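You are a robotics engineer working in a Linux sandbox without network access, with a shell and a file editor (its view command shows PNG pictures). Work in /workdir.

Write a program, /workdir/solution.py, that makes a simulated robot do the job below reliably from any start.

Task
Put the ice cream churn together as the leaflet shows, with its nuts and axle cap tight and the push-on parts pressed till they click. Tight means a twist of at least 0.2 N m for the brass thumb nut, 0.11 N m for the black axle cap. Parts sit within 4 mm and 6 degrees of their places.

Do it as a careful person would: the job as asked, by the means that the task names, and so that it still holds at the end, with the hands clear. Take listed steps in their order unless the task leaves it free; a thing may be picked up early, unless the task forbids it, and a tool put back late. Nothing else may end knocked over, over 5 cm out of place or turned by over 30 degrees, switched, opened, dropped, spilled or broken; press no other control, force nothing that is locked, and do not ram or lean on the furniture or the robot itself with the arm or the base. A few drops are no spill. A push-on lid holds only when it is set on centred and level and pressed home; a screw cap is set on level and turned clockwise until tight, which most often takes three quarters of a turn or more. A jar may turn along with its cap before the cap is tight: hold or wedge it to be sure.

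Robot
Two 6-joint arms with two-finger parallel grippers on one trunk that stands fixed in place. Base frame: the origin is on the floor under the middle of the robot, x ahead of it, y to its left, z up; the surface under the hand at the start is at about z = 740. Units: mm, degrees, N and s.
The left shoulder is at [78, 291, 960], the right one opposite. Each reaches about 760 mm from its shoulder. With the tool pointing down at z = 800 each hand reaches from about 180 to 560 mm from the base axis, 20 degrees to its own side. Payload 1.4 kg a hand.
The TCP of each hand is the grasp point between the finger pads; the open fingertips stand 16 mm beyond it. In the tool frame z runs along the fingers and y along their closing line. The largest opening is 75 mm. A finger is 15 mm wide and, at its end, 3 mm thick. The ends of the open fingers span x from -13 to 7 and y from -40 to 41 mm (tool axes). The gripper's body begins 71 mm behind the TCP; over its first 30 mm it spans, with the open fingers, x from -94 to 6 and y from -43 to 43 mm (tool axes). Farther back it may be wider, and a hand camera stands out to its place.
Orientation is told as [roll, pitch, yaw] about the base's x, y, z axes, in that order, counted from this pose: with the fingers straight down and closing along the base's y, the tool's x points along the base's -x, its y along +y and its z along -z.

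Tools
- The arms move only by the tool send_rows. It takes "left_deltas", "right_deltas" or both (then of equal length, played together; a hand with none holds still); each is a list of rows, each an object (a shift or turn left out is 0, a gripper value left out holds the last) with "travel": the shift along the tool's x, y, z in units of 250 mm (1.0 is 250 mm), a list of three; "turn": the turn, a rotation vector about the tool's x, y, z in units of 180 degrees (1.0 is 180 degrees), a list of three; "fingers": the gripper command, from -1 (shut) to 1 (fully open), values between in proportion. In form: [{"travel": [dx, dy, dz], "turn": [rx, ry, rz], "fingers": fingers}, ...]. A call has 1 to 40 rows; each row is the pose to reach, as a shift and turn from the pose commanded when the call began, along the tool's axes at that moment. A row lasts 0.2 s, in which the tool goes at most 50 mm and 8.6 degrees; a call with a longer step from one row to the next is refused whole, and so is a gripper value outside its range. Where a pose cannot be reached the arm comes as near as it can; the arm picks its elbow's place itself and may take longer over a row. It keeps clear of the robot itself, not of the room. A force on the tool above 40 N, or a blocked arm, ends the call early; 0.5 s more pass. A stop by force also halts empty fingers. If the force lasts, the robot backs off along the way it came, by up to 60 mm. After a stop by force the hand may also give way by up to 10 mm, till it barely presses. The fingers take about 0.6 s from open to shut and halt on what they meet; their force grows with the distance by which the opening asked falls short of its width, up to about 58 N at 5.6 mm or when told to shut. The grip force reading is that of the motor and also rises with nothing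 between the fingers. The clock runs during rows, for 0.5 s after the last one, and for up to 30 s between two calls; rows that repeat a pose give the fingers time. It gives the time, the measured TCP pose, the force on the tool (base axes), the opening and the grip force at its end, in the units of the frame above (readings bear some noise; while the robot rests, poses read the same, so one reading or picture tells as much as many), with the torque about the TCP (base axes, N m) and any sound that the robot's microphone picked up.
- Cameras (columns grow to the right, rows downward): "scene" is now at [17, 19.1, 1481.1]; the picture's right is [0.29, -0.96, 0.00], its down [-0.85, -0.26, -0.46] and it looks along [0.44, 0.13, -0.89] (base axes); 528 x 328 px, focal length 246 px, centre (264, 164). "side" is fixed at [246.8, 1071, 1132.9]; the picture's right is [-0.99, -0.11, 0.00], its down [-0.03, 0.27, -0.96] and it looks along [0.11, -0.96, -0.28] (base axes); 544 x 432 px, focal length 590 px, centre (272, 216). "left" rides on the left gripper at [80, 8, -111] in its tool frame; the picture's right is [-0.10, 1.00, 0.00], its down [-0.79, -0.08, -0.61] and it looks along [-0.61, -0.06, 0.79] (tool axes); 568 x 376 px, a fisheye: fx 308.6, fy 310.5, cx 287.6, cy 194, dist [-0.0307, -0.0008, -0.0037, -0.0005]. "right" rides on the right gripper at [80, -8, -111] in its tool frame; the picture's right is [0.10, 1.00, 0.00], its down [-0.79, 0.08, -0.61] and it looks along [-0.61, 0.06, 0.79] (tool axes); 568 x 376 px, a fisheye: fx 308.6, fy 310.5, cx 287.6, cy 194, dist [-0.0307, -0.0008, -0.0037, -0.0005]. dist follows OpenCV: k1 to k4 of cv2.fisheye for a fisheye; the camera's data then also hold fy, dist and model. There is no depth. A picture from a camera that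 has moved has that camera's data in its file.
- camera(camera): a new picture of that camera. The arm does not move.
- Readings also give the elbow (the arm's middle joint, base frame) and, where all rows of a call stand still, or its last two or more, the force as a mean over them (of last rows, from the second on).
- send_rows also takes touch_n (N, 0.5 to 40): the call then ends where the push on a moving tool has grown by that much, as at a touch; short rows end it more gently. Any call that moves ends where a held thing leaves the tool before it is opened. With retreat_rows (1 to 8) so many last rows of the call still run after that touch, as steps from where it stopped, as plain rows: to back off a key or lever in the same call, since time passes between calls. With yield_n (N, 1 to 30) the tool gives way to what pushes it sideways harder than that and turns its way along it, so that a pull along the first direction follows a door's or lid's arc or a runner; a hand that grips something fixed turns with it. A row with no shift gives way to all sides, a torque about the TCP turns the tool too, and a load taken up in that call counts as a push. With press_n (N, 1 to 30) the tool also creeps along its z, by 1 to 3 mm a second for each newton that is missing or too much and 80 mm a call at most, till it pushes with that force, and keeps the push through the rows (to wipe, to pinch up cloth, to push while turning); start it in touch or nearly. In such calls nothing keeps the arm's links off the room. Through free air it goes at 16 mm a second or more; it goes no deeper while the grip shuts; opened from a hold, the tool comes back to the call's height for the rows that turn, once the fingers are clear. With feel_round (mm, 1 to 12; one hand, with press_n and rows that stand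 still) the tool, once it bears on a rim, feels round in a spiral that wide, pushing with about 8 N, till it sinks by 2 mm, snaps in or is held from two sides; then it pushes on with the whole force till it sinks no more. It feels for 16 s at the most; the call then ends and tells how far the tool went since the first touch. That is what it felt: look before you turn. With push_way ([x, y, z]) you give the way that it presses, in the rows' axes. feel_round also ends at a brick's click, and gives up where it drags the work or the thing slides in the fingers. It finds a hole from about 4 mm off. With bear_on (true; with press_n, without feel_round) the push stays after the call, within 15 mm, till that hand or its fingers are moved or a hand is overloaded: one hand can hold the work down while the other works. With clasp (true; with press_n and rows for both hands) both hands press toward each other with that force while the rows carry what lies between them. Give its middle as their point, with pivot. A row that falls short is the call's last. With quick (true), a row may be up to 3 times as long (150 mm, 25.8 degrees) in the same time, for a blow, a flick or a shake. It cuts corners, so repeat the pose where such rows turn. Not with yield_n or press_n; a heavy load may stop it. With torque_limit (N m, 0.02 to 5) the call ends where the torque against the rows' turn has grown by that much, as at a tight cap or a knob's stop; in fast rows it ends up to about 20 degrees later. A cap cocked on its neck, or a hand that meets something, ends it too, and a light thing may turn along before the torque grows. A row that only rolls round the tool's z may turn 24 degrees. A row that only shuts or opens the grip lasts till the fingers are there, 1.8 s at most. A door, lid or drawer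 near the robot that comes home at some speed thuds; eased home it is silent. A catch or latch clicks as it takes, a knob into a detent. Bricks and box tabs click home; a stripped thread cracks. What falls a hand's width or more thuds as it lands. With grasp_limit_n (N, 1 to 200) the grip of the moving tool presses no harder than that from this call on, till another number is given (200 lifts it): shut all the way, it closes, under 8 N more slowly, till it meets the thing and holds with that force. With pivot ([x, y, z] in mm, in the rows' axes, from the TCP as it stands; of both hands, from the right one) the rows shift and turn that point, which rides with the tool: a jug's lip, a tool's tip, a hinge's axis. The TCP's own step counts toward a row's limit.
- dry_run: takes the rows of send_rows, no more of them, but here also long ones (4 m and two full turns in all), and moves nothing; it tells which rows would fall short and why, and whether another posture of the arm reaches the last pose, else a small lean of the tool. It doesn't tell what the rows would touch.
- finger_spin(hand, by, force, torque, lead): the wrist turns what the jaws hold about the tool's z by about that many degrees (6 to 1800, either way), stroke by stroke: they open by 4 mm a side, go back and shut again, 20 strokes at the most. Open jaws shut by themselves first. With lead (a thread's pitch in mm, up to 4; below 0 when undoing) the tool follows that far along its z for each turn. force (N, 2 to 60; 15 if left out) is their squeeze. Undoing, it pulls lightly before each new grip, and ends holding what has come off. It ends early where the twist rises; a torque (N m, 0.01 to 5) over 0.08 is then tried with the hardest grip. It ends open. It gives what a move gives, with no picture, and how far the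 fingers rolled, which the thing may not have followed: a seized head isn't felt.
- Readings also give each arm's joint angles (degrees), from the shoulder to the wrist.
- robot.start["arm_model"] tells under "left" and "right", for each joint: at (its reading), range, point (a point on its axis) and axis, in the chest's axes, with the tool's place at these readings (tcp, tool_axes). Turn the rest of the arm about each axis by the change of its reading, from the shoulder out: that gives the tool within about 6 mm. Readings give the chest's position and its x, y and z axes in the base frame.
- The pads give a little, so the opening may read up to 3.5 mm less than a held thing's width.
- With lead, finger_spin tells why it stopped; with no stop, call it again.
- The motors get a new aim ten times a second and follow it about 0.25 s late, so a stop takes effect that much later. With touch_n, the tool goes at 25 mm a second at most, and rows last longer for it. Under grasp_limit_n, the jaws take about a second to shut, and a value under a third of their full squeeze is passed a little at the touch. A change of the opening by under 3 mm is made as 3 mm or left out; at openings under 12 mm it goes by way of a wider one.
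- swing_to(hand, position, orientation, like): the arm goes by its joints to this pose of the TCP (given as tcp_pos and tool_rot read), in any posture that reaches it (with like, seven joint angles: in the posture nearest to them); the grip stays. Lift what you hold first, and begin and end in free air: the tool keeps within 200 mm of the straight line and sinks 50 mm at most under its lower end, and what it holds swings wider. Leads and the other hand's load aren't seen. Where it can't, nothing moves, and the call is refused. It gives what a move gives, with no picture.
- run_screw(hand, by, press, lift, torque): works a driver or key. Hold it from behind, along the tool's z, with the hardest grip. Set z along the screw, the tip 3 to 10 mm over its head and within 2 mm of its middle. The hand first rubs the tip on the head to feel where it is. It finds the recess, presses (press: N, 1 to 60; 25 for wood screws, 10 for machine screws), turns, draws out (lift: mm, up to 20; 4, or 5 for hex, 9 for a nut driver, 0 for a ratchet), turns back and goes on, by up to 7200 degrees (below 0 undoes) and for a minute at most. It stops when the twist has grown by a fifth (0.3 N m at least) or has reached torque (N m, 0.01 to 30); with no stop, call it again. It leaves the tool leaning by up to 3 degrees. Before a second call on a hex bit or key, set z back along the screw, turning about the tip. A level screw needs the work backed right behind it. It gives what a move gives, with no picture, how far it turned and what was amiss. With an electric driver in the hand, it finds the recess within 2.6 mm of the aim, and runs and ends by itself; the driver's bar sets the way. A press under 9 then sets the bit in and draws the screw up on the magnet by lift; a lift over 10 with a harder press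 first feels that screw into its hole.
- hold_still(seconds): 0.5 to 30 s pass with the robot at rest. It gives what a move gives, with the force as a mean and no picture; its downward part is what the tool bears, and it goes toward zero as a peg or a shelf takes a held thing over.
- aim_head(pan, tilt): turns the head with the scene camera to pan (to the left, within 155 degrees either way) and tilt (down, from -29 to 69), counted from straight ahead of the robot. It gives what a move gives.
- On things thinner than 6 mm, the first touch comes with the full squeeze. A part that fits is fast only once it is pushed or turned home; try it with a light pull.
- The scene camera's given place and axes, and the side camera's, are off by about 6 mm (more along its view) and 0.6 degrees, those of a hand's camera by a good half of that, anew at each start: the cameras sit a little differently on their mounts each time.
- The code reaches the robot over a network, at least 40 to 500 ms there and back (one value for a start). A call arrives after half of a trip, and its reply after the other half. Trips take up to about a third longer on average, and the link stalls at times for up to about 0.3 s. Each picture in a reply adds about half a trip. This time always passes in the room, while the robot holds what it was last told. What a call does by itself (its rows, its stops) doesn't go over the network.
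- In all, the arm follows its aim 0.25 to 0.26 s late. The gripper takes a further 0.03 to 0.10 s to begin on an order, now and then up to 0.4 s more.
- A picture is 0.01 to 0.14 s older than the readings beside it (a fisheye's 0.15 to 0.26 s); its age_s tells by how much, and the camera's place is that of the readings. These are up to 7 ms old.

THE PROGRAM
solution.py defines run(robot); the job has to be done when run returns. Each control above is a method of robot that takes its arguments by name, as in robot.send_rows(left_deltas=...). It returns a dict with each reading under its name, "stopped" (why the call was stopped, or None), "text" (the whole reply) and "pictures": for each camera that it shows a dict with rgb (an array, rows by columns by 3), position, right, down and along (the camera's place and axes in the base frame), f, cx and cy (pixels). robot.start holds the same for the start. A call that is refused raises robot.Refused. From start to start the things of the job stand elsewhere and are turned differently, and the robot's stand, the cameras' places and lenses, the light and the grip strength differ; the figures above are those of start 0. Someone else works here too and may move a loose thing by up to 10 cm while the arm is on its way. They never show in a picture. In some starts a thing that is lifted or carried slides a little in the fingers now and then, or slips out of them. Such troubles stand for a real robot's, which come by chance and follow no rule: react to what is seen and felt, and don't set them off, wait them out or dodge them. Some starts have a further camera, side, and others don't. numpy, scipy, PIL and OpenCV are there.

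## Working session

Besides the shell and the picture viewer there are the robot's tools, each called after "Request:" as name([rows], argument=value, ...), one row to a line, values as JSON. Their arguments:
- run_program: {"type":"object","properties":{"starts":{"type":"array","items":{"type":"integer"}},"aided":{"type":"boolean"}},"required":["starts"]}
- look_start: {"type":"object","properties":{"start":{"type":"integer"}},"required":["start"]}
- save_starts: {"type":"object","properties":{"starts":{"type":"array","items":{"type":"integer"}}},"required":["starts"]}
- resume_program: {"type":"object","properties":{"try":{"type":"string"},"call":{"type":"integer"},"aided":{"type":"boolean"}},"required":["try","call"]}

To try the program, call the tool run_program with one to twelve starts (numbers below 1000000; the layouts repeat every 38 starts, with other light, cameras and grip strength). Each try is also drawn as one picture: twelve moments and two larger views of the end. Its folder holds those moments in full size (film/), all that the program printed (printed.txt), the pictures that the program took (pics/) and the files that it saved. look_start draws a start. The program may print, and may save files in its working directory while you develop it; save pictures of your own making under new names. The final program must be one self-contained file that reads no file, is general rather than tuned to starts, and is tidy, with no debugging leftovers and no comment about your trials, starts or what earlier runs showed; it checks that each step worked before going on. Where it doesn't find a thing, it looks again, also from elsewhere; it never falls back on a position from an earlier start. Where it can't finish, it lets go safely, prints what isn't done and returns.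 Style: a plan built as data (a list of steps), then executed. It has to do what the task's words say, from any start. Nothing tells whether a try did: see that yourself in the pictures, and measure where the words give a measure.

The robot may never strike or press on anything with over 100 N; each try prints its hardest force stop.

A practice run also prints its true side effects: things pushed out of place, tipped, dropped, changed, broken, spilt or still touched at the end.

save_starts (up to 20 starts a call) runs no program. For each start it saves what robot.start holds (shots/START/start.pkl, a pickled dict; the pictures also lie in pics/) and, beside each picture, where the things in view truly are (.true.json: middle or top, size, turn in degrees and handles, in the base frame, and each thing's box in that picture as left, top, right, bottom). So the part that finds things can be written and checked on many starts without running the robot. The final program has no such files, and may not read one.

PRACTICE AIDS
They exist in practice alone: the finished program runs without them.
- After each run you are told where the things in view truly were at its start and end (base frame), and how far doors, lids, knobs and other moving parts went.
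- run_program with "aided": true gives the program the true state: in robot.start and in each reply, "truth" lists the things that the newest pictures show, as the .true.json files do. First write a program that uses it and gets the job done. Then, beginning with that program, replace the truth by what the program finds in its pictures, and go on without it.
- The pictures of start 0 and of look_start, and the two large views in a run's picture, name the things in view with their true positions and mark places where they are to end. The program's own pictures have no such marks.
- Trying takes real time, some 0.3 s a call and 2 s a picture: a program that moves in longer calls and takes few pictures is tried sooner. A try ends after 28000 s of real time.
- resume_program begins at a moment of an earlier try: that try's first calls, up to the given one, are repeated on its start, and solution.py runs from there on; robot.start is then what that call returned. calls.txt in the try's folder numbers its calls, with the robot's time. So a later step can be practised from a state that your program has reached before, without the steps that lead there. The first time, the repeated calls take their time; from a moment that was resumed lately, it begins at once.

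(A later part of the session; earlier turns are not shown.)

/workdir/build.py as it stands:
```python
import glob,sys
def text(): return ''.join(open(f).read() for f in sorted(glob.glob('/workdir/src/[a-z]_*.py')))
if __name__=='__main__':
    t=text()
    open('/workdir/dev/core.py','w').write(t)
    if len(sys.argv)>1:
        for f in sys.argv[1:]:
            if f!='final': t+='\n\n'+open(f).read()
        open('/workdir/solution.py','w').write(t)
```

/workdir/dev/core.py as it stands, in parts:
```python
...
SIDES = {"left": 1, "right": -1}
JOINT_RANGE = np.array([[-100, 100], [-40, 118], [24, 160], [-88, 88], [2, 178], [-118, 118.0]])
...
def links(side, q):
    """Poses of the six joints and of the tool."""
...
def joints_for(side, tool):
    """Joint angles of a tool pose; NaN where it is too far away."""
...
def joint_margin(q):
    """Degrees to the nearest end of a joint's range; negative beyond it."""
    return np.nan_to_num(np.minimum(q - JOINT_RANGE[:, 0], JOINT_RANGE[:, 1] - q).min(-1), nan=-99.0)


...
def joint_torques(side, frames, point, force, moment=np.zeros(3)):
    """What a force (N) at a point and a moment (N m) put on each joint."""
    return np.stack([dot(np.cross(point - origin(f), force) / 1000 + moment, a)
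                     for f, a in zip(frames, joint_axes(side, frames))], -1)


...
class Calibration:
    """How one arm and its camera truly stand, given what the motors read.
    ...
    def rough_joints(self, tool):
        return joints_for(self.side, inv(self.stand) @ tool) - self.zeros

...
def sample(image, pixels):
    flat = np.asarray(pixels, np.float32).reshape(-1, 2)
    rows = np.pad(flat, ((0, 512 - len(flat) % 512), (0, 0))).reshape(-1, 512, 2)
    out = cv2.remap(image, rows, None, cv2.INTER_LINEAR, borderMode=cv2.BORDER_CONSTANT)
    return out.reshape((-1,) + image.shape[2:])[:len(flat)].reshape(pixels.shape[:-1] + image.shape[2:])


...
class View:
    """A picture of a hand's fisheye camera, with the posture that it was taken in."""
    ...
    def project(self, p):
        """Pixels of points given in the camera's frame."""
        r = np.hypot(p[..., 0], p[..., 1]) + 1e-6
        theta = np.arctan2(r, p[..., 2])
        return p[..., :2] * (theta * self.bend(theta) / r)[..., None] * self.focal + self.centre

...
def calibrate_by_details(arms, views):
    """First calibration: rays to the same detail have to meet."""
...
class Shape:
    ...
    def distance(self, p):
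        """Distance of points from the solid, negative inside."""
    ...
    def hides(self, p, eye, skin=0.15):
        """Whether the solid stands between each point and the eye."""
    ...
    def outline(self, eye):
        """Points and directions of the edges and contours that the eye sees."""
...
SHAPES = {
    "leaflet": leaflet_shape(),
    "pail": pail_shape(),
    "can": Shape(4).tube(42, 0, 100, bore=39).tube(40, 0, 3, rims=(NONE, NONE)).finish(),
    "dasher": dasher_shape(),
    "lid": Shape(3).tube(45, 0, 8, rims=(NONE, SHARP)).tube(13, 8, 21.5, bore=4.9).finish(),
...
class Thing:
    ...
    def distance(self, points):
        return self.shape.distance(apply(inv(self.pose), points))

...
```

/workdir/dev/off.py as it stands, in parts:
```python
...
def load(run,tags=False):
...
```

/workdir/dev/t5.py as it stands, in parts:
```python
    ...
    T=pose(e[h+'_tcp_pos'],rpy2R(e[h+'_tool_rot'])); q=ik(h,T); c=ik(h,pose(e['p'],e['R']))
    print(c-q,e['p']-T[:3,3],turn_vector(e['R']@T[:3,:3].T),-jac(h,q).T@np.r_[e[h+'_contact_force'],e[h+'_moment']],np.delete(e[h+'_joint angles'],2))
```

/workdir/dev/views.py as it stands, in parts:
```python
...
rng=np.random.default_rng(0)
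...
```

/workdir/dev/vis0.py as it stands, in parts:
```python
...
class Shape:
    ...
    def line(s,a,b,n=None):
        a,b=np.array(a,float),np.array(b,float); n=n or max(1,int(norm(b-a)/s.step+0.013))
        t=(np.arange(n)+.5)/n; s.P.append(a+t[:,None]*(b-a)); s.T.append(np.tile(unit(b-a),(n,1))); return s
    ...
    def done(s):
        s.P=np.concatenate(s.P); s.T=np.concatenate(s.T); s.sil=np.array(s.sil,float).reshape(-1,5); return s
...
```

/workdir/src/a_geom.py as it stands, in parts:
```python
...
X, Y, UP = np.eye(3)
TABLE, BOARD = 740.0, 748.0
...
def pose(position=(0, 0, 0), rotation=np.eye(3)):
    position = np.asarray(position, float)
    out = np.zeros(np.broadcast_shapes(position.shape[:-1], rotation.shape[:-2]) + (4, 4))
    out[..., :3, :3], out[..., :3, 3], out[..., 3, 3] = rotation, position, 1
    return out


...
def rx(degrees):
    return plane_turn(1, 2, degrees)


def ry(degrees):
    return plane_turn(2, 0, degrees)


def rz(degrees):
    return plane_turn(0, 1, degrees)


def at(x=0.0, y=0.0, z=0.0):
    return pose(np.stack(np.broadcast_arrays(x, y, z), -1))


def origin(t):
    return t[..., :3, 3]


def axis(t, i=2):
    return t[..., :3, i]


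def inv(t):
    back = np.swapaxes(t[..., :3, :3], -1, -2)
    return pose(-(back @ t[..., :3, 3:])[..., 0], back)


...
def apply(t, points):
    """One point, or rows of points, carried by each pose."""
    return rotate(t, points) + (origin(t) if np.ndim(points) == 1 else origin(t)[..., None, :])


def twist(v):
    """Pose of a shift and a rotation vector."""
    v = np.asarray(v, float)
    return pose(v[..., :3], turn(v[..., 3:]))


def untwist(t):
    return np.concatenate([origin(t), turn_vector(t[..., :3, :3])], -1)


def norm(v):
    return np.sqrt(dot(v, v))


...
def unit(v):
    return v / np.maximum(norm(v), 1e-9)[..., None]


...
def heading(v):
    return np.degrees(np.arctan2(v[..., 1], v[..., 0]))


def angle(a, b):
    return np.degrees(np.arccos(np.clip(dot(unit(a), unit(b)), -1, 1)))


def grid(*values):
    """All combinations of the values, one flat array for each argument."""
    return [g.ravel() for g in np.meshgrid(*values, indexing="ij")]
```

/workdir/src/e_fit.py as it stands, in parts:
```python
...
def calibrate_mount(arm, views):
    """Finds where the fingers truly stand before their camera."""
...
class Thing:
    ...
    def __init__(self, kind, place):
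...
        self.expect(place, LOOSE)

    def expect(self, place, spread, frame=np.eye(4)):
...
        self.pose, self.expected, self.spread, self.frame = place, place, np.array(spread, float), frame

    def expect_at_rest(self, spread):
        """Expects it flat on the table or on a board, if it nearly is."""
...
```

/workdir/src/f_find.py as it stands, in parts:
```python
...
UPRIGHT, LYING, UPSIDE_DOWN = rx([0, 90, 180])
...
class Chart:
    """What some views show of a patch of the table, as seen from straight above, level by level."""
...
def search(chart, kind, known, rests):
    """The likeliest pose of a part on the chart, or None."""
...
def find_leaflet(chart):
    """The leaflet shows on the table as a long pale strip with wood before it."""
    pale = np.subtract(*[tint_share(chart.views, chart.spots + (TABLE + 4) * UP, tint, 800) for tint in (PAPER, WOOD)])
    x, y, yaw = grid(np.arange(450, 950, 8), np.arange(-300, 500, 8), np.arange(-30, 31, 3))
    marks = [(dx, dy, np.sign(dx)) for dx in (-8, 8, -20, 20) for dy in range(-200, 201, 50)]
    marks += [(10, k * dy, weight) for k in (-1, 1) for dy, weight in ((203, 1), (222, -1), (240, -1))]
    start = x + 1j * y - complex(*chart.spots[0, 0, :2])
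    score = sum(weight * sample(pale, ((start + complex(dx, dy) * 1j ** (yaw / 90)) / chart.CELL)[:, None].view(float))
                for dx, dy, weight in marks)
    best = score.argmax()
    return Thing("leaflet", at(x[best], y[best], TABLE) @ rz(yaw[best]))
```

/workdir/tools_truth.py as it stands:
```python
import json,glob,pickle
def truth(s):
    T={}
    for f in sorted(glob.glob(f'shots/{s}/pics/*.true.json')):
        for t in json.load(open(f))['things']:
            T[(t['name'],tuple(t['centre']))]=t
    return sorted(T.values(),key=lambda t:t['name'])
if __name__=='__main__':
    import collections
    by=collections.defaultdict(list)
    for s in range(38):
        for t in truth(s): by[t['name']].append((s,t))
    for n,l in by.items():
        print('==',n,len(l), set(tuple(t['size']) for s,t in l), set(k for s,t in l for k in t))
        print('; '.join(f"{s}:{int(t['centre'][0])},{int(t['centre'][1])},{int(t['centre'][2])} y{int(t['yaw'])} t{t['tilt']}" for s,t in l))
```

```bash
cd /workdir && cat > src/g_arm.py <<'E'


# ---------------------------------------------------------------- moving an arm

class Trouble(Exception):
    """A step did not go as planned."""


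class Arm:
    """Drives one arm by its joints, making up for their softness and friction."""

    STIFFNESS = np.radians([80, 80, 80, 10, 10, 10])
    FRICTION = np.array([0.25, 0.8, 0.45, 0.45, 0.4, 0.4])
    PARKED = np.array([-50, -5, 100, 80, 90, 0.0])
    WIDEST = 75.0

    def __init__(self, robot, name):
        self.robot, self.name, self.side = robot, name, SIDES[name]
        self.q, self.swing, self.held, self.fingers = np.zeros(6), 0, None, 1.0
        self.read(robot.start)
        self.aim, self.drift = self.q, np.eye(4)
        self.lags = np.outer([-1, 1], self.FRICTION)
        picture = robot.start["pictures"].get(name) or self.picture()
        u, _, v = np.linalg.svd(np.transpose([picture["right"], picture["down"], picture["along"]]))
        self.calibration = Calibration(self.side, inv(links(self.side, self.q)[-1]) @ pose(picture["position"], u @ v))

    def read(self, reply):
        roll, pitch, yaw = reply[self.name + "_tool_rot"]
        q = joints_for(self.side, pose(reply[self.name + "_tcp_pos"]) @ rz(yaw) @ ry(pitch) @ rx(roll) @ ry(180))
        if abs(q[0] - self.q[0]) > 0.15:
            self.swing = np.sign(q[0] - self.q[0])
        self.q, self.opening, self.reply = q, reply[self.name + "_gripper_width"], reply

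    @property
    def tool(self):
        """The tool's true pose; `drift` is what the last picture showed it to be off the calibration."""
        return self.drift @ self.calibration.tool(self.q, self.swing)

    def joints(self, tool):
        return self.calibration.joints(inv(self.drift) @ tool, self.swing)

    def picture(self):
        return self.robot.camera(camera=self.name)["pictures"][self.name]

    def look(self):
        return View(self, self.picture())

    def play(self, aims, **options):
        """Sends one row for each set of joint aims. Returns what the replies said."""
        aims, said = np.clip(aims, JOINT_RANGE[:, 0] + 0.3, JOINT_RANGE[:, 1] - 0.3), ""
        if np.isnan(aims).any():
            raise Trouble("a pose is out of reach")
        for some in np.split(aims, range(20, len(aims), 20)):
            steps = untwist(inv(links(self.side, self.aim)[-1]) @ links(self.side, some)[-1])
            rows = [{"travel": list(s[:3] / 250), "turn": list(s[3:] / 180), "fingers": self.fingers} for s in steps]
            self.read(self.robot.send_rows(**{self.name + "_deltas": rows}, **options))
            self.aim, said = some[-1], said + self.reply["text"]
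            if self.reply["stopped"]:
                self.aim = self.q
                raise Trouble(f"the {self.name} arm was stopped: {self.reply['stopped']}")
        return said

    def glide(self, aims, speed=1.0, rest=1):
        """Leads the aim through these joint angles at a share of the full speed, then rests some rows."""
        aims = np.vstack([self.aim, aims])
        fine = np.vstack([np.linspace(a, b, 12, endpoint=False) for a, b in zip(aims, aims[1:])] + [aims[-1]])
        tools = links(self.side, np.nan_to_num(fine))[-1]
        steps = untwist(inv(tools[:-1]) @ tools[1:])
        gone = np.r_[0, np.cumsum(np.maximum(norm(steps[:, :3]) / 45, norm(steps[:, 3:]) / 8))] / speed
        marks = np.linspace(0, gone[-1], int(gone[-1]) + 2)[1:]
        return self.play(np.transpose([np.interp(np.r_[marks, [gone[-1]] * rest], gone, j) for j in fine.T]))

    def lag(self, way):
        """How far the aim has to lead each joint to move it that way (-1, 0 or 1)."""
        return self.lags.mean(0) + way * (self.lags[1] - self.lags[0]) / 2

    def move(self, postures, speed=1.0, rest=1):
        """Moves through free air, and learns how far the joints trail their aims."""
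        postures = np.vstack([self.q, postures])
        moves = np.diff(postures, axis=0)
        leads = self.lag(np.sign(moves))
        self.glide(np.stack([postures[:-1] + leads, postures[1:] + leads], 1).reshape(-1, 6), speed, rest)
        for lags, way in zip(self.lags, (-1, 1)):
            lags += 0.6 * np.clip(postures[-1] - self.q, -0.3, 0.3) * (np.sign(moves[-1]) == way)

    def slide(self, tool, speed=0.3, rest=1):
        """Moves the tool along a straight line."""
        way = untwist(inv(self.tool) @ tool)
        self.move(self.joints(self.tool @ twist(np.linspace(0, way, int(norm(way) / 12) + 2)[1:])), speed, rest)

    def settle(self, tool, point, within, raised=0.0, tries=6):
        """Brings a point of the tool frame exactly to where this pose has it, but for `raised`
        degrees of the shoulder. The stiff joints stay where they stick once they are near."""
        lift = raised * np.eye(6)[1]
        for _ in range(tries):
            off = self.joints(tool) - self.q - lift
            off[abs(off) < [0.25, 0.15, 0.25, 0.5, 0.5, 0.25]] = 0
            spots = apply(self.drift @ self.calibration.tool(self.q + lift + off + np.eye(3, 6, 3) * [[1], [1], [0]],
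                                                             np.sign(off[0]) or self.swing), point)[:, :2]
            slopes, miss = (spots[:2] - spots[2]).T, apply(tool, point)[:2] - spots[2]
            if norm(miss) < within and not off.any():
                break
            trim = np.linalg.solve(slopes.T @ slopes + 0.3 * np.eye(2), slopes.T @ miss)
            off[3:5] += trim * (abs(trim) > within / 8)
            self.move(self.q + off, 0.03)

    def effort(self, point, force, moment=np.zeros(3)):
        """How far the aim has to lead the joints for a force at a point and a moment."""
        return joint_torques(self.side, links(self.side, self.q), point, force, moment) / self.STIFFNESS

    def wrench(self, point):
        """Force and moment that the joints exert about a point, their friction included."""
        units = np.array([self.effort(point, e[:3], e[3:]) for e in np.eye(6)])
        return np.linalg.solve(units.T, self.aim - self.q - self.lag(0))

    def open(self, width):
        self.fingers = float(min(width, self.WIDEST) * 2 / self.WIDEST - 1)
        self.play([self.aim] * 3)

    def shut(self, force):
        self.fingers = -1.0
        self.play([self.aim] * 7, grasp_limit_n=force)


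def hand_balls(opening):
    """Balls (x, y, z, radius) in the tool frame that cover fingers, gripper and camera."""
    balls = []
    for z, back, thick, count in [(13, -4.5, 3, 4), (8, -9, 4, 4), (2, -14, 5, 5), (-6, -20, 6.5, 5), (-16, -27, 9, 5),
                                  (-28, -35, 14, 4), (-42, -47, 20, 4), (-58, -68, 26, 4)]:
        balls += [(x, sign * (opening + thick) / 2, z, thick / 2)
                  for x in np.linspace(back, 7 - thick / 2, count) for sign in (-1, 1)]
    balls += [(x, y, -80, 17) for x in (-80, -56, -32, -8) for y in (-40, -20, 0, 20, 40)]
    balls += [(-44, 0, z, 42) for z in (-115, -150, -185)]
    return np.array(balls + [(15, 0, -118, 14), (45, 0, -120, 14), (70, 0, -120, 16), (96, 0, -126, 27)])
E
cat > src/h_room.py <<'E'


# ---------------------------------------------------------------- keeping clear, and looking

class Room:
    """The arms and everything known to stand around them."""

    def __init__(self, robot):
        self.arms = [Arm(robot, name) for name in SIDES]
        self.things, self.rng = [], np.random.default_rng(0)

    def clearance(self, arm, q, opening=None, spare=(), load=True):
        """Least gap between the arm, with what it holds, and the things not spared. The gap of the
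        upper parts counts less, since they are less surely placed."""
        frames = arm.calibration.stand @ np.array(links(arm.side, np.nan_to_num(q) + arm.calibration.zeros))
        balls = hand_balls(arm.opening if opening is None else opening)
        if arm.held and load:
            hull = arm.held.shape.hull
            hull = apply(arm.held.pose, hull[::len(hull) // 70 + 1])
            balls = np.r_[balls, np.c_[hull, np.zeros(len(hull))]]
        forearm = np.linspace(origin(frames[2]), origin(frames[3]), 6, axis=-2)
        points = np.concatenate([apply(frames[-1], balls[:, :3]), forearm], -2)
        radii = np.r_[balls[:, 3] + 4 * (balls[:, 2] < -50), [50] * 6]
        shelf = norm(np.maximum(points[..., ::2] - [140, 860], 0))
        gaps = np.minimum(shelf, norm(points[..., :2]) - 50) - radii
        gaps = np.minimum(gaps, np.where((radii < 3) & ("table" in spare), 99, points[..., 2] - BOARD - radii))
        for thing in self.things:
            if thing not in spare and not thing.holder:
                near = norm(points - apply(thing.pose, thing.shape.centre)) < thing.shape.radius + radii + 25
                if near.any():
                    gaps[near] = np.minimum(gaps[near], thing.distance(points[near]) - np.broadcast_to(radii, near.shape)[near])
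        return gaps.min(-1)

    def passable(self, arm, a, b, gaps):
        """Whether the way between two postures keeps clear; near its ends their own gaps will do."""
        length = norm((b - a) * [8, 8, 6, 4, 3, 2])
        gone = np.linspace(0, length, int(length / 12) + 3)
        need = np.minimum(np.minimum(gaps[0] + gone / 8, gaps[1] + gone[::-1] / 8) - 0.5, 15)
        return (self.clearance(arm, np.linspace(a, b, len(gone))) >= need).all()

    def route(self, arm, goal):
        ends = np.array([arm.q, goal])
        gaps = self.clearance(arm, ends)
        if self.passable(arm, *ends, gaps):
            return [goal]
        for size in (3, 6, 10, 15, 22, 30):
            stops = []
            for end, gap in zip(ends, gaps):
                near = end + size * self.rng.normal([0, -1, 0, 0, 0, 0], [0.5, 0.5, 0.8, 1, 0.3, 0.3], (12, 6))
                near = np.clip(near, JOINT_RANGE[:, 0] + 3, JOINT_RANGE[:, 1] - 3)
                stops.append([q for q in near[self.clearance(arm, near) > 20][:5] if self.passable(arm, end, q, (gap, 20))])
            for a, b in sorted(itertools.product(*stops), key=lambda pair: norm(pair[0] - pair[1])):
                if self.passable(arm, a, b, (20, 20)):
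                    return [a, b, goal]
        raise Trouble("no clear way was found")

    def go(self, arm, goal, rest=1):
        """Moves to a posture along a clear way, slowly at its end."""
        way = np.vstack([arm.q, self.route(arm, goal)])
        arm.drift = np.eye(4)
        arm.move(way[1:], 0.7 if arm.held else 1, rest)

    def viewpoints(self, arm, marks, distance, count, like):
        """Clear postures, not far from `like`, that show the marks from different sides."""
        n, middle, mount = 3000, marks.mean(0), arm.calibration.mount
        out = heading(middle - [60, 300 * arm.side, 0])
        lean = rz(out) @ ry(-self.rng.uniform(-10, 45, n)) @ rx(self.rng.normal(0, 12, n))
        facing = lean @ rz(self.rng.uniform(-115, 115, n)) @ ry(180) @ pose(rotation=mount[:3, :3])
        ray = unit(np.c_[self.rng.normal(0, 0.15, n), self.rng.uniform(-0.45, 0.05, n), np.ones(n)])
        cameras = pose(middle) @ facing @ pose(-ray * distance * self.rng.uniform(0.9, 1.35, (n, 1)))
        q = arm.calibration.rough_joints(cameras @ inv(mount))
        ways = unit(origin(cameras) - middle)
        keep = np.flatnonzero((joint_margin(q) > 3) & (ways[:, 2] > 0.4))[:400]
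        keep = keep[self.clearance(arm, q[keep]) > 20]
        if not len(keep):
            raise Trouble("there is no place to look from")
        q, cameras, ways = q[keep], cameras[keep], ways[keep]
        p = apply(inv(cameras), marks).reshape(-1, 3)
        lens = View(arm, arm.lens)
        seen = sample(lens.clear, lens.project(p)) > 0
        for thing in self.things:
            if thing.holder is arm:
                seen &= ~thing.shape.hides(apply(inv(thing.pose) @ mount, p), origin(inv(thing.pose) @ mount))
            elif not thing.holder and thing.kind != "cover":
                eyes = np.repeat(origin(inv(thing.pose) @ cameras), len(marks), 0)
                seen &= ~thing.shape.hides(np.tile(apply(inv(thing.pose), marks), (len(q), 1)), eyes)
        merit = 3 * seen.reshape(len(q), -1).mean(1) - norm(q - like) / 120 - norm(origin(cameras) - middle) / distance
        chosen = []
        for _ in range(count):
            chosen.append(merit.argmax())
            merit = merit - 1.2 * np.exp(-(angle(ways, ways[chosen[-1]]) / 28) ** 2)
        return q[chosen[::-1]]

    def look_at(self, arm, marks, distance, count, like):
        views = []
        for q in self.viewpoints(arm, marks, distance, count, like):
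            self.go(arm, q, rest=3)
            views.append(arm.look())
        return views
E
python3 - <<'E'
s=open('/workdir/src/g_arm.py').read()
s=s.replace('picture = robot.start["pictures"].get(name) or self.picture()','picture = self.lens = robot.start["pictures"].get(name) or self.picture()')
open('/workdir/src/g_arm.py','w').write(s)
E
python3 build.py; cd dev; cat views.py | head -60; python3 - <<'E'
import sys; sys.path.insert(0,'/workdir')
import os; os.chdir('/workdir')
from tools_truth import truth
import numpy as np
for s in range(38):
    T=truth(s); o=f'{s}:'
    for t in T:
        n=t['name'].split()[-1]; c=t['centre']; d=[int(np.hypot(c[0]-60,c[1]-y)) for y in(300,-300)]
        if n=='pail': o+=f" pail {c[0]:.0f},{c[1]:.0f} y{t['yaw']:.0f} {d}"
        elif n not in('leaflet','board') and min(d)>560: o+=f' {n} {min(d)}'
    print(o)
E
```

```text
from core import *
import vis0,sys
sys.path.insert(0,'/workdir'); from mont import mont
rng=np.random.default_rng(0)
q=rng.uniform([-35,-15,50,20,50,-110],[65,45,120,85,130,110],(60000,6)).round(); f=links(1,q); T=f[-1]
print(abs(joints_for(1,T)-q).max(), abs(vis0.fk('right',q[0])-links(-1,q[0])[-1]).max())
M=twist([79.85,7.38,-111.2,-28.44,-31.38,91.77])
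pts=apply(T,np.array([[0,40,16],[0,-40,16],[130,0,-150],[90,0,-100],[-94,45,-70],[-94,-45,-70.]]))
ok=(pts[...,2].min(1)>940)&(pts[...,0].max(1)<500)&(pts[...,0].min(1)>150)&(pts[...,1].min(1)>-80)&(pts[...,1].max(1)<600)&(origin(T)[:,2]<1060)&(norm(pts[...,:2]-[60,300]).min(1)>150)
q,T=q[ok][:4000],T[ok][:4000]; print(ok.sum())
C=[e for e in vis0.load('008_start24') if e['kind']=='cam' and e['c']=='left' and not e['tag']]
mask=cv2.erode(np.pad((np.percentile([e['pic']['rgb'].max(2) for e in C],60,axis=0)>85)[1:-1,1:-1],1).astype(np.uint8),np.ones((31,31))).astype(np.float32)
ln=vis0.Lens(C[0]['pic']); xs,ys=np.arange(800,160,-20),np.arange(700,-120,-20)
x,y=grid(xs,ys); P=np.c_[x,y,x*0+760]; Pc=apply(inv(T@M),P); uv=ln.project(Pc)
d=origin(T@M)[:,None]-P; res=vis0.sample(mask,uv)*(d[...,2]/norm(d))**.5*400/norm(d)
w=np.where((x<720)&(y<600)&(y>-20),1,.4)*(np.hypot(x-60,y-300)<780)
def info(i):
    J=np.array([untwist(inv(T[i]@M)@links(1,q[i]+v)[-1]@M) for v in np.eye(6)]+[untwist(inv(M)@twist(v)@M) for v in np.eye(6)]+[untwist(inv(T[i]@M)@at(z=960)@twist(v)@at(z=-960)@T[i]@M) for v in np.eye(6)]).T/np.array([1,1,1,.2,.2,.2])[:,None]
    return J.T@J
I=np.array([info(i) for i in range(len(q))]); H0=np.diag(1/np.array([.5,.6,.5,4,1.5,2,3,3,4,.3,.3,1,15,5,5,.3,.5,.1])**2)
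sel=[]
for it in range(60):
    if len(sel)==10: sel.pop(0)
    c=res[sel].sum(0); sc=((1-np.exp(-(c+res)/1.2))*w).sum(1)/w.sum()+.004*np.linalg.slogdet(H0+I[sel].sum(0)+I)[1]; sel.append(sc.argmax())
best=min((rng.permutation(sel) for k in range(20000)),key=lambda s:abs(np.diff(np.r_[[[-50,5,95,80,90,0]],q[s],[[-50,5,95,80,90,0]]],axis=0)).max(1).sum())
print(q[best].astype(int).tolist()); print(origin(T[best]),origin(T[best]@M))
print((res[sel]>0).sum(0).reshape(len(xs),-1)[::2,::2])
0: pail 435,212 y180 [385, 634]
1: pail 404,84 y110 [406, 515]
2: pail 449,106 y-16 [434, 562]
3: dasher 623 pail 520,18 y21 [539, 559]
4: can 594 crank 575 grip 654 dasher 733 pail 525,164 y-7 [484, 656]
5: grip 577 pail 401,103 y-115 [393, 527]
6: pail 397,111 y31 [386, 531]
7: pail 370,183 y-79 [331, 573]
8: can 684 grip 658 pail 494,108 y178 [474, 595]
9: can 562 pail 540,98 y-66 [520, 623]
10: pail 484,45 y-40 [494, 546]
11: grip 604 pail 409,37 y31 [437, 485]
12: grip 602 dasher 596 pail 526,41 y-49 [533, 577]
13: can 564 pail 497,196 y142 [449, 661]
14: can 569 grip 640 pail 411,243 y21 [355, 646]
15: can 703 grip 664 pail 568,202 y123 [517, 714]
16: pail 516,54 y175 [518, 577]
17: can 576 pail 500,61 y-142 [500, 569]
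18: dasher 614 pail 583,34 y173 [586, 620]
19: pail 460,51 y53 [471, 532]
20: can 564 pail 452,120 y-134 [431, 574]
21: can 602 grip 623 pail 496,134 y-137 [466, 615]
22: can 637 grip 623 pail 488,20 y19 [511, 534]
23: pail 575,65 y38 [566, 631]
24: can 593 pail 426,99 y124 [417, 541]
25: grip 574 pail 477,179 y-53 [434, 635]
26: grip 600 pail 403,125 y-141 [385, 546]
27: dasher 698 pail 561,-55 y-168 [614, 557]
28: can 613 grip 600 pail 459,252 y-121 [401, 681]
29: pail 401,6 y128 [450, 458]
30: pail 495,209 y-91 [444, 669]
31: grip 659 pail 540,35 y38 [548, 585]
32: grip 640 pail 437,184 y-69 [394, 613]
33: pail 462,107 y12 [445, 572]
34: can 579 grip 676 dasher 561 pail 569,-9 y-116 [595, 586]
35: can 596 pail 515,25 y131 [531, 559]
36: can 571 grip 643 pail 586,108 y117 [559, 665]
37: can 608 grip 676 dasher 600 pail 484,172 y-24 [442, 634]
```

```bash
cd /workdir && cat > src/i_survey.py <<'E'


# ---------------------------------------------------------------- taking stock

SURVEY = {
    "left": [(-33, 30, 81, 79, 53, 92), (13, 10, 96, 72, 59, 109), (35, 12, 76, 73, 99, 97), (37, -1, 109, 64, 112, 82),
             (60, 16, 98, 72, 130, -109), (47, 19, 79, 70, 122, -105), (0, 17, 83, 81, 128, -96),
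             (-25, -6, 119, 30, 99, -107), (-29, -11, 105, 59, 88, -76), (-22, 8, 80, 84, 90, 0), (-5, 5, 88, 78, 83, -10)],
    "right": [(-33, 30, 81, 79, 53, 92), (-10, 5, 90, 75, 80, 70), (13, 10, 96, 72, 59, 109), (35, 12, 76, 73, 99, 97),
              (37, -1, 109, 64, 112, 82), (35, 10, 78, 84, 90, 0), (60, 16, 98, 72, 130, -109),
              (47, 19, 79, 70, 122, -105), (40, -6, 119, 45, 99, -107), (25, -11, 105, 69, 88, -56), (8, 8, 82, 82, 83, 10)],
}
STOCK = ["pail", "bridge", "large gear", "crank", "nut", "nut", "small gear", "grip", "lid", "can", "dasher", "cap", "cover"]
GOOD_MATCH = 0.17


def survey(room):
    """Looks over the table with both hands, calibrates them and finds every part."""
    views = []
    for arm in room.arms:
        arm.move(Arm.PARKED)
    for arm in room.arms:
        for q in SURVEY[arm.name]:
            arm.move(q, rest=3)
            views.append(arm.look())
        arm.move(Arm.PARKED)
        calibrate_mount(arm, [view for view in views if view.arm is arm])
    calibrate_by_details(room.arms, views)
    room.things = [find_leaflet(Chart(views, (420, -550), (1000, 750)))]
    chart = Chart(views, (150, -650), (880, 750))
    for kind in STOCK:
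        room.things.append(search(chart, kind, room.things, [LYING if kind == "grip" else UPRIGHT]))
    parts = room.things[1:]
    parts[0].expect(at(*origin(parts[0].pose)[:2], TABLE) @ rz(heading(axis(parts[0].pose, 0))), (8, 8, 0.3, 0.1, 0.1, 30))
    adjust(views, parts, (3, 2, 2), parts, room.arms)
    for part in parts[1:]:
        part.expect_at_rest(0.5)
    adjust(views, parts, (2, 1.5, 1.5), parts, room.arms)
E
cat > src/j_handle.py <<'E'


# ---------------------------------------------------------------- picking up and putting down

PAD = np.array([-0.5, 0, 9])
ROUND, ACROSS = range(0, 360, 15), (0, 180)


@dataclass(frozen=True)
class Hold:
    """A way to hold a part: where the pads' ends meet it, how wide it is there, and the grip force."""
    point: tuple
    width: float
    force: float = 45
    yaws: tuple = ROUND
    tilts: tuple = range(0, 50, 5)
    around: tuple = (0,)
    cost: float = 0


HOLDS = {
    "pail": [Hold((0, 73.3, 99), 8, 58, ACROSS, range(0, 60, 5), ROUND)],
    "can": [Hold((0, 40.5, 94), 3, 45, ACROSS, range(0, 75, 5), ROUND)],
    "dasher": [Hold((0, 0, 79), 14), Hold((0, 0, 112), 8, tilts=range(0, 85, 5), cost=0.5)],
    "lid": [Hold((0, 0, 16.5), 26)],
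    "bridge": [Hold((x, 0, 8.5), 54, yaws=ACROSS, cost=abs(x - 10) / 40) for x in (-10, 10, 25, 50)],
    "nut": [Hold((0, 0, 9), 26.6)],
    "large gear": [Hold((0, 0, 23), 15.6)],
    "small gear": [Hold((0, 0, 7.6), 24)],
    "cover": [Hold((x, 0, 12), 60, 25, ACROSS, cost=abs(x) / 20) for x in (-15, 0, 15)],
    "crank": [Hold((0, 0, 7.6), 28, yaws=(-45, -30, -15, 0, 15, 30, 45, 135, 150, 165, 180, 195, 210, 225))],
    "cap": [Hold((0, 0, 8), 23.6)],
    "grip": [Hold((0, 0, 23), 23, tilts=range(-50, 135, 5))],
}


@dataclass
class Grasp:
    arm: Arm
    hold: Hold
    tool: np.ndarray
    cost: float

    @property
    def opening(self):
        return min(self.hold.width + 16, Arm.WIDEST)


def hold_poses(hold):
    """The tool's poses in the part's frame, and their tilts."""
    around, yaw, tilt = grid(hold.around, hold.yaws, hold.tilts)
    return rz(around) @ pose(hold.point) @ rz(yaw) @ ry(180 - tilt) @ pose(-PAD), tilt


def strain(arm, tools, rise):
    """How awkward it is to be at these tool poses and `rise` above them; infinite where it can't be done."""
    margin = np.minimum(*[joint_margin(arm.calibration.rough_joints(at(z=z) @ tools)) for z in (0, rise)])
    return np.where(margin > 2, 4 / np.maximum(margin, 1), np.inf)


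def crowding(room, arm, tools, opening, spare):
    gap = room.clearance(arm, arm.calibration.rough_joints(tools), opening, spare, load=False)
    return np.where(gap > 0.5, 3 / np.clip(gap, 0.5, 8), np.inf)


def cheapest(costs, surcharge, batch=40, rounds=12):
    """Index and cost of the best choice, working out the slow surcharge only where it can matter."""
    order, best = np.argsort(costs), (np.inf, 0)
    for some in np.split(order[:batch * rounds], range(batch, min(len(order), batch * rounds), batch)):
        some = some[costs[some] < best[0] - 0.5]
        if len(some):
            best = min(best, *zip(costs[some] + surcharge(some), some))
    return best[::-1]


def plan_grasp(room, thing, start, ends, rise, arms):
    """The best grasp to take a part from its start to one of the ends."""
    found = []
    for arm, hold in itertools.product(arms, HOLDS[thing.kind]):
        tools, tilts = hold_poses(hold)
        first = strain(arm, start @ tools, 12) + (tilts / 30) ** 2 + (angle(axis(start @ tools), -UP) / 60) ** 2 + hold.cost
        tools, first = tools[first < np.inf], first[first < np.inf]
        if len(tools):
            first += crowding(room, arm, start @ tools, hold.width + 16, (thing, "table"))
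            costs = (first[:, None] + strain(arm, ends @ tools[:, None], rise)).ravel()
            best, cost = cheapest(costs, lambda i: crowding(room, arm, ends[i % len(ends)] @ tools[i // len(ends)],
                                                            hold.width + 8, (thing, "table")))
            found.append(Grasp(arm, hold, tools[best // len(ends)], cost))
    return min(found, key=lambda grasp: grasp.cost, default=Grasp(None, None, None, np.inf))


def marks_of(thing):
    points = thing.shape.outline(thing.shape.centre + 300 * thing.pose[2, :3] + 1)[0]
    return apply(thing.pose, points[::len(points) // 20 + 1])


def inspect(room, arm, thing, like):
    """Looks closely at a loose part and sets its pose."""
    middle, reach = apply(thing.pose, thing.shape.centre), thing.shape.radius + 110
    views = room.look_at(arm, marks_of(thing), 160 + thing.shape.radius, 3, like)
    others = [other for other in room.things if other is not thing and not other.holder]
    found = search(Chart(views, middle - reach, middle + reach), thing.kind, others,
                   [UPRIGHT if thing.pose[2, 2] > 0.6 else LYING])
    if not found or found.match < GOOD_MATCH:
        raise Trouble(f"the {thing.kind} is not where it was")
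    thing.pose = found.pose
    thing.expect_at_rest(1)
    adjust(views, [thing], (2, 1.5, 1.5), room.things)
    return views


def pick(room, thing, grasp, views):
    arm = grasp.arm
    arm.open(grasp.opening)
    room.go(arm, arm.joints(thing.pose @ grasp.tool @ at(z=-32)), rest=3)
    view = arm.look()
    adjust(views + [view], [thing], (4, 2, 1.5), room.things)
    arm.drift = view.tool @ inv(arm.tool)
    tool = thing.pose @ grasp.tool
    arm.slide(tool, 0.2)
    arm.settle(tool, PAD, 0.6, tries=3)
    before = arm.tool
    arm.shut(grasp.hold.force)
    print(thing.kind, "opening", arm.opening, untwist(inv(tool) @ before), untwist(inv(tool) @ arm.tool))
    if not -5 < arm.opening - grasp.hold.width < 3:
        raise Trouble(f"the fingers missed the {thing.kind}")
    off = origin(inv(before) @ tool) * [1, 0, 1]
    arm.held, thing.holder, thing.hold = thing, arm, grasp.hold
    thing.pose = pose(off) @ inv(grasp.tool)
    thing.expect(thing.pose, (1.5, 0.3, 1, 1.5, 3, 2), grasp.tool @ pose(PAD))
    arm.slide(at(z=12) @ arm.tool, 0.2, rest=0)
    arm.move(arm.q - [0, 4, 0, 0, 0, 0], 0.4, rest=3)
    adjust([arm.look()], [thing], (6, 4, 3, 2, 1.5), steady=True)
    print(" in hand", thing.match, untwist(thing.pose @ inv(thing.expected)))


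def release(room, arm):
    """Opens the fingers and draws them straight back."""
    thing = arm.held
    thing.pose, thing.holder, arm.held = arm.tool @ thing.pose, None, None
    arm.open(thing.hold.width + 10)
    arm.slide(at(z=5) @ arm.tool @ at(z=-28), 0.25)
E
python3 - <<'E'
s=open('/workdir/src/e_fit.py').read()
s=s.replace('''        self.kind, self.shape, self.holder, self.match = kind, SHAPES[kind], None, 0.0
''','''        self.kind, self.shape, self.pose, self.holder, self.match = kind, SHAPES[kind], place, None, 0.0
''').replace('''"""Sets where the next fit starts, and how far it may stray in a frame that is fixed to the thing."""
        self.pose, self.expected, self.spread, self.frame = place, place, np''','''"""Tells the fits where it should be, and how far it may stray in a frame that is fixed to it."""
        self.expected, self.spread, self.frame = place, np''')
open('/workdir/src/e_fit.py','w').write(s)
s=open('/workdir/src/f_find.py').read()
s=s.replace("((203, 1), (222, -1), (240, -1))","((203, 2), (222, -2), (240, -2), (270, -2))")
open('/workdir/src/f_find.py','w').write(s)
E
cat > dev/hooks.py <<'E'
import pickle,os,sys,time,io
np.set_printoptions(precision=2,suppress=True,linewidth=200,legacy='1.25')
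cv2.setNumThreads(0)
class Spy:
    def __init__(s,robot): s.r=robot; s.n=0; s.start=robot.start; s.Refused=robot.Refused; s.truth=robot.start.get('truth')
    def __getattr__(s,k):
        f=getattr(s.r,k)
        def g(**kw):
            r=f(**kw); s.n+=1
            if r.get('truth'): s.truth=r['truth']
            return r
        return g
_G=globals()
class _P(pickle.Pickler):
    def persistent_id(s,o):
        if isinstance(o,Spy): return ('robot',)
        if isinstance(o,type) and _G.get(o.__name__) is o: return ('g',o.__name__)
        if isinstance(o,Shape): return ('shape',[k for k,v in SHAPES.items() if v is o][0])
def save(name,room):
    room.calls=room.arms[0].robot.n
    with open(name+'.pkl','wb') as f: _P(f).dump(room)
    print('SAVED',name,'call',room.calls)
def restore(path,robot):
    class U(pickle.Unpickler):
        def persistent_load(s,p): return robot if p[0]=='robot' else _G[p[1]] if p[0]=='g' else SHAPES[p[1]]
    room=U(open(path,'rb')).load()
    if robot: robot.n=room.calls
    return room
_play=Arm.play
def _logplay(s,aims,**kw):
    try: return _play(s,aims,**kw)
    finally:
        r=s.reply
        with open('plays.pkl','ab') as f: pickle.dump(dict(n=s.robot.n,h=s.name,rows=len(aims),aim=s.aim,q=s.q,tool=s.tool,by=[sys._getframe(i).f_code.co_name for i in (1,2,3,4)],opening=s.opening,force=r[s.name+'_contact_force'],moment=r[s.name+'_moment'],text=r['text'],lags=s.lags.copy()),f)
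Arm.play=_logplay
_look=Arm.look
def _loglook(s):
    v=_look(s); v.n=s.robot.n; v.truth=s.robot.truth; return v
Arm.look=_loglook
_adjust=adjust
def adjust(views,things,reaches,others=(),arms=(),**kw):
    r=_adjust(views,things,reaches,others,arms,**kw)
    by=sys._getframe(1).f_code.co_name
    if by!='search' and hasattr(views[0],'n') and not _G.get('OFFLINE'):
        with open('fits.pkl','ab') as f: pickle.dump(dict(by=by,views=[dict(n=v.n,h=v.arm.name,q=v.q,swing=v.swing,opening=v.opening,nudge=v.nudge,truth=v.truth,cal=(v.arm.calibration.given_mount,v.arm.calibration.errors)) for v in views],things=[dict(kind=t.kind,pose=t.pose,holder=t.holder and t.holder.name,fit=t in things,match=t.match,prior=(t.expected,t.spread,t.frame)) for t in dict.fromkeys([*things,*others])]),f)
    return r
def truth(robot,*words):
    for t in robot.truth or []:
        if any(t['name'].endswith(w) for w in words): print('   T',t['name'],t['centre'],t['yaw'],t['tilt'],t['foot_top_z'])
E
cat > dev/x1.py <<'E'
def get(room,kind,i=0): return [t for t in room.things if t.kind==kind][i]
def take(room,th,ends,rise):
    g=plan_grasp(room,th,th.pose,ends,rise,room.arms)
    for a in room.arms:
        if a is not g.arm and norm(a.q-Arm.PARKED)>5: room.go(a,Arm.PARKED)
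    V=inspect(room,g.arm,th,g.arm.joints(th.pose@g.tool)); print(th.kind,th.match,origin(th.pose),angle(axis(th.pose),UP))
    g=plan_grasp(room,th,th.pose,ends,rise,[g.arm]); print(' grasp',g.arm.name,g.cost,angle(axis(g.tool),-UP),g.arm.joints(th.pose@g.tool))
    pick(room,th,g,V); return g.arm
def put(room,th,parent,rel,yaws,enter,rise,marks,fitted,force=4):
    arm=take(room,th,parent.pose@rel@rz(yaws),rise)
    tools=parent.pose@rel@rz(yaws)@inv(th.pose)
    c=strain(arm,tools,rise)+crowding(room,arm,tools,th.hold.width+8,(th,'table')); rel=rel@rz(yaws[c.argmin()])
    goal=lambda z: parent.pose@rel@at(z=z)@inv(th.pose)
    V=room.look_at(arm,apply(parent.pose,marks),200+th.shape.radius*1.5,3,arm.joints(goal(rise)))
    for t in fitted: t.expect(t.pose,(3,3,1,.3,.3,2))
    adjust(V,[th]+fitted,(5,3,2,1.5),room.things); print(' seen',[(t.kind,round(t.match,2),origin(t.pose)) for t in [th]+fitted])
    room.go(arm,arm.joints(goal(rise))); arm.slide(goal(enter+4),.2)
    for i in range(2):
        arm.settle(goal(enter),origin(th.pose),.25,.55); arm.play([arm.aim]); V.append(arm.look()); e=untwist(inv(parent.pose@rel)@arm.tool@th.pose)
        adjust(V,[th]+fitted,(3,2,1.5),room.things); arm.drift=V[-1].tool@inv(arm.tool)@arm.drift
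        print(' hover',e,untwist(inv(parent.pose@rel)@arm.tool@th.pose),V[-1].nudge)
    arm.settle(goal(enter),origin(th.pose),.25,.55)
    def show(tag): print(' ',tag,untwist(inv(parent.pose@rel)@arm.tool@th.pose),arm.wrench(origin(arm.tool@th.pose))[:3],arm.reply[arm.name+'_contact_force'],[l for l in arm.reply['text'].split('\n') if 'sound' in l or 'click' in l or 'hear' in l])
    show('set'); arm.move(arm.q+[0,1.1,0,0,0,0],.04); show('poke')
    if enter>8: arm.slide(goal(4),.1); show('down')
    for z in (1,-2,-5,-9): arm.glide(arm.joints(goal(z))+arm.lag(np.sign(arm.joints(goal(z))-arm.joints(goal(z+1)))*[0,1,1,1,0,0]),.05); show(z)
    arm.glide(arm.q+arm.lag(0),.2); show('relaxed'); save('held_'+th.kind,room)
    release(room,arm); arm.play([arm.aim]*2); arm.look(); truth(arm.robot,th.kind.split()[-1],'pail')
    save(th.kind,room)
def ringmarks(r,z,x=0): return apply(at(x,0,z)@rz(np.arange(0,360,30)),r*X)
E
cat > dev/x2.py <<'E'
def run(robot):
    robot=Spy(robot); room=Room(robot); survey(room); print([(t.kind,round(t.match,2)) for t in room.things],[a.lags for a in room.arms]); save('survey',room)
    pail,can,dasher,lid,bridge=[get(room,k) for k in ('pail','can','dasher','lid','bridge')]; R=np.arange(0,360,15.)
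    put(room,can,pail,at(z=8),R,7,110,ringmarks(78,112),[pail]); can.pose=pail.pose@at(z=8)
    put(room,dasher,can,at(z=3),R[::6],100,108,ringmarks(42,101),[pail,can])
    put(room,lid,dasher,at(z=92),R,47,55,np.r_[ringmarks(5,138),ringmarks(42,98)],[pail,can,dasher])
    put(room,bridge,pail,at(z=129),R[::12],21,30,np.r_[ringmarks(10,130,90),ringmarks(10,130,-90)],[pail,dasher,lid])
E
python3 build.py dev/hooks.py dev/x1.py dev/x2.py
```

```text
(no output)
```

Request:
run_program(starts=[29], aided=true)

```text
start 29: the program crashed; ended at 265 s after 115 calls; force stops 0; side effects: none; picture: runs/013_start29/film.png
truly, at the start (base frame, mm): wooden churn pail middle [401.0, 6.0, 815.0], turned 128.0 degrees; cream can middle [488.0, 393.0, 798.0], turned -74.0 degrees; white dasher middle [522.0, 278.0, 817.0], turned -74.0 degrees; can lid middle [411.0, 308.0, 759.0], turned -74.0 degrees; green gear bridge middle [258.0, 271.0, 773.0], turned 115.0 degrees; large yellow gear middle [356.0, -224.0, 762.0], turned -92.0 degrees; brass thumb nut middle [255.0, -281.0, 755.0], turned -50.0 degrees; brass thumb nut middle [513.0, -399.0, 755.0], turned 68.0 degrees; small orange gear middle [276.0, -354.0, 753.0], turned -92.0 degrees; clear gear cover middle [356.0, -323.0, 757.0], turned -92.0 degrees; green crank middle [435.0, -248.0, 760.0], turned -2.0 degrees; black axle cap middle [444.0, -398.0, 756.0], turned -7.0 degrees; red crank grip middle [588.0, -237.0, 751.0], turned -90.0 degrees; blue gear board middle [379.0, -293.0, 745.0], turned -92.0 degrees; grey can board middle [419.0, 310.0, 747.0], turned -74.0 degrees
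truly, at the end (base frame, mm): wooden churn pail middle [401.0, 6.0, 815.0], turned 128.0 degrees; cream can middle [401.0, 5.0, 800.0], turned -129.0 degrees; white dasher middle [522.0, 278.0, 817.0], turned -74.0 degrees; can lid middle [411.0, 308.0, 759.0], turned -74.0 degrees; green gear bridge middle [258.0, 271.0, 772.0], turned 115.0 degrees; large yellow gear middle [356.0, -224.0, 762.0], turned -92.0 degrees; brass thumb nut middle [255.0, -281.0, 755.0], turned -50.0 degrees; brass thumb nut middle [513.0, -399.0, 755.0], turned 68.0 degrees; small orange gear middle [276.0, -354.0, 753.0], turned -92.0 degrees; clear gear cover middle [356.0, -323.0, 757.0], turned -92.0 degrees; green crank middle [435.0, -248.0, 760.0], turned -2.0 degrees; black axle cap middle [444.0, -398.0, 756.0], turned -7.0 degrees; red crank grip middle [588.0, -237.0, 751.0], turned -90.0 degrees; grey can board middle [419.0, 310.0, 747.0], turned -74.0 degrees; churn leaflet middle [711.0, 70.0, 873.0], turned -89.0 degrees; blue gear board middle [379.0, -293.0, 745.0], turned -92.0 degrees
6 [ 0.77  0.02  1.34 -0.01  0.18  0.07] [ 0.49 -0.04  1.1  -0.1   0.07  0.07]
 in hand 0.38261929038258385 [-1.05 -0.26  0.09  0.12  0.17  1.32]
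 seen [('can', 0.53, array([20.62, 41.29, 98.43])), ('pail', 0.53, array([401.46,   6.6 , 740.75]))]
 hover [ 2.18 -0.43 11.8  -0.46 -0.59 -0.01] [ 2.18 -1.28 11.9  -0.49 -0.49  0.07] [-0.14  0.18  0.2   0.02 -0.04 -0.02]
 hover [ 2.04 -0.04 10.07 -0.13 -0.61  0.28] [ 2.22 -0.61 10.13 -0.11 -0.59  0.1 ] [-0.06  0.22  0.23 -0.01 -0.05  0.  ]
  set [ 0.32  0.39 10.55  0.1  -0.24  0.13] [-0.62  0.49 -0.24] [-3.3, 2.1, -3.5] []
  poke [-1.34  0.42  2.48 -0.05  0.54  0.15] [ 2.11 -2.24 -1.97] [-2.8, 2.3, -2.1] []
  1 [-0.26  0.22  1.54  0.01  0.42  0.17] [-7.25  6.99 -5.47] [-0.6, 0.2, -1.3] []
  -2 [ 0.42 -0.07  1.43  0.04  0.2   0.09] [-6.16  6.12 -6.34] [0.1, -2.1, 3.2] []
  -5 [ 0.42 -0.07  1.23  0.04  0.2   0.09] [-7.69  7.51 -7.98] [1.2, -0.9, 5.6] []
  -9 [ 0.29 -0.23  0.83  0.04  0.2   0.09] [-8.96  8.74 -9.92] [1.4, -1.1, 6.3] []
  relaxed [ 0.81 -0.82  1.84  0.01  0.11  0.09] [-0.05  0.32 -0.44] [-2.8, 1.3, -3.5] []
SAVED held_can call 103
   T wooden churn pail [401.0, 6.0, 815.0] 128.0 0 [740.0, 890.0]
   T cream can [401.0, 5.0, 800.0] -129.0 0 [750.0, 850.0]
SAVED can call 107
dasher 0.5575378950489702 [521.46 279.77 749.05] 0.1500701545253254
 grasp left 1.3764439567625886 15.000000000000018 [ 3.2  44.5  75.21 47.52 95.44 14.38]
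Traceback (most recent call last):
  File "solution.py", line 1364, in run
    put(room,dasher,can,at(z=3),R[::6],100,108,ringmarks(42,101),[pail,can])
    ~~~^^^^^^^^^^^^^^^^^^^^^^^^^^^^^^^^^^^^^^^^^^^^^^^^^^^^^^^^^^^^^^^^^^^^^
  File "solution.py", line 1337, in put
    arm=take(room,th,parent.pose@rel@rz(yaws),rise)
  File "solution.py", line 1335, in take
    pick(room,th,g,V); return g.arm
    ~~~~^^^^^^^^^^^^^
  File "solution.py", line 1247, in pick
    room.go(arm, arm.joints(thing.pose @ grasp.tool @ at(z=-32)), rest=3)
    ~~~~~~~^^^^^^^^^^^^^^^^^^^^^^^^^^^^^^^^^^^^^^^^^^^^^^^^^^^^^^^^^^^^^^
  File "solution.py", line 1054, in go
    way = np.vstack([arm.q, self.route(arm, goal)])
                            ~~~~~~~~~~^^^^^^^^^^^
  File "solution.py", line 1050, in route
    raise Trouble("no clear way was found")
<run_path>.Trouble: no clear way was found
```

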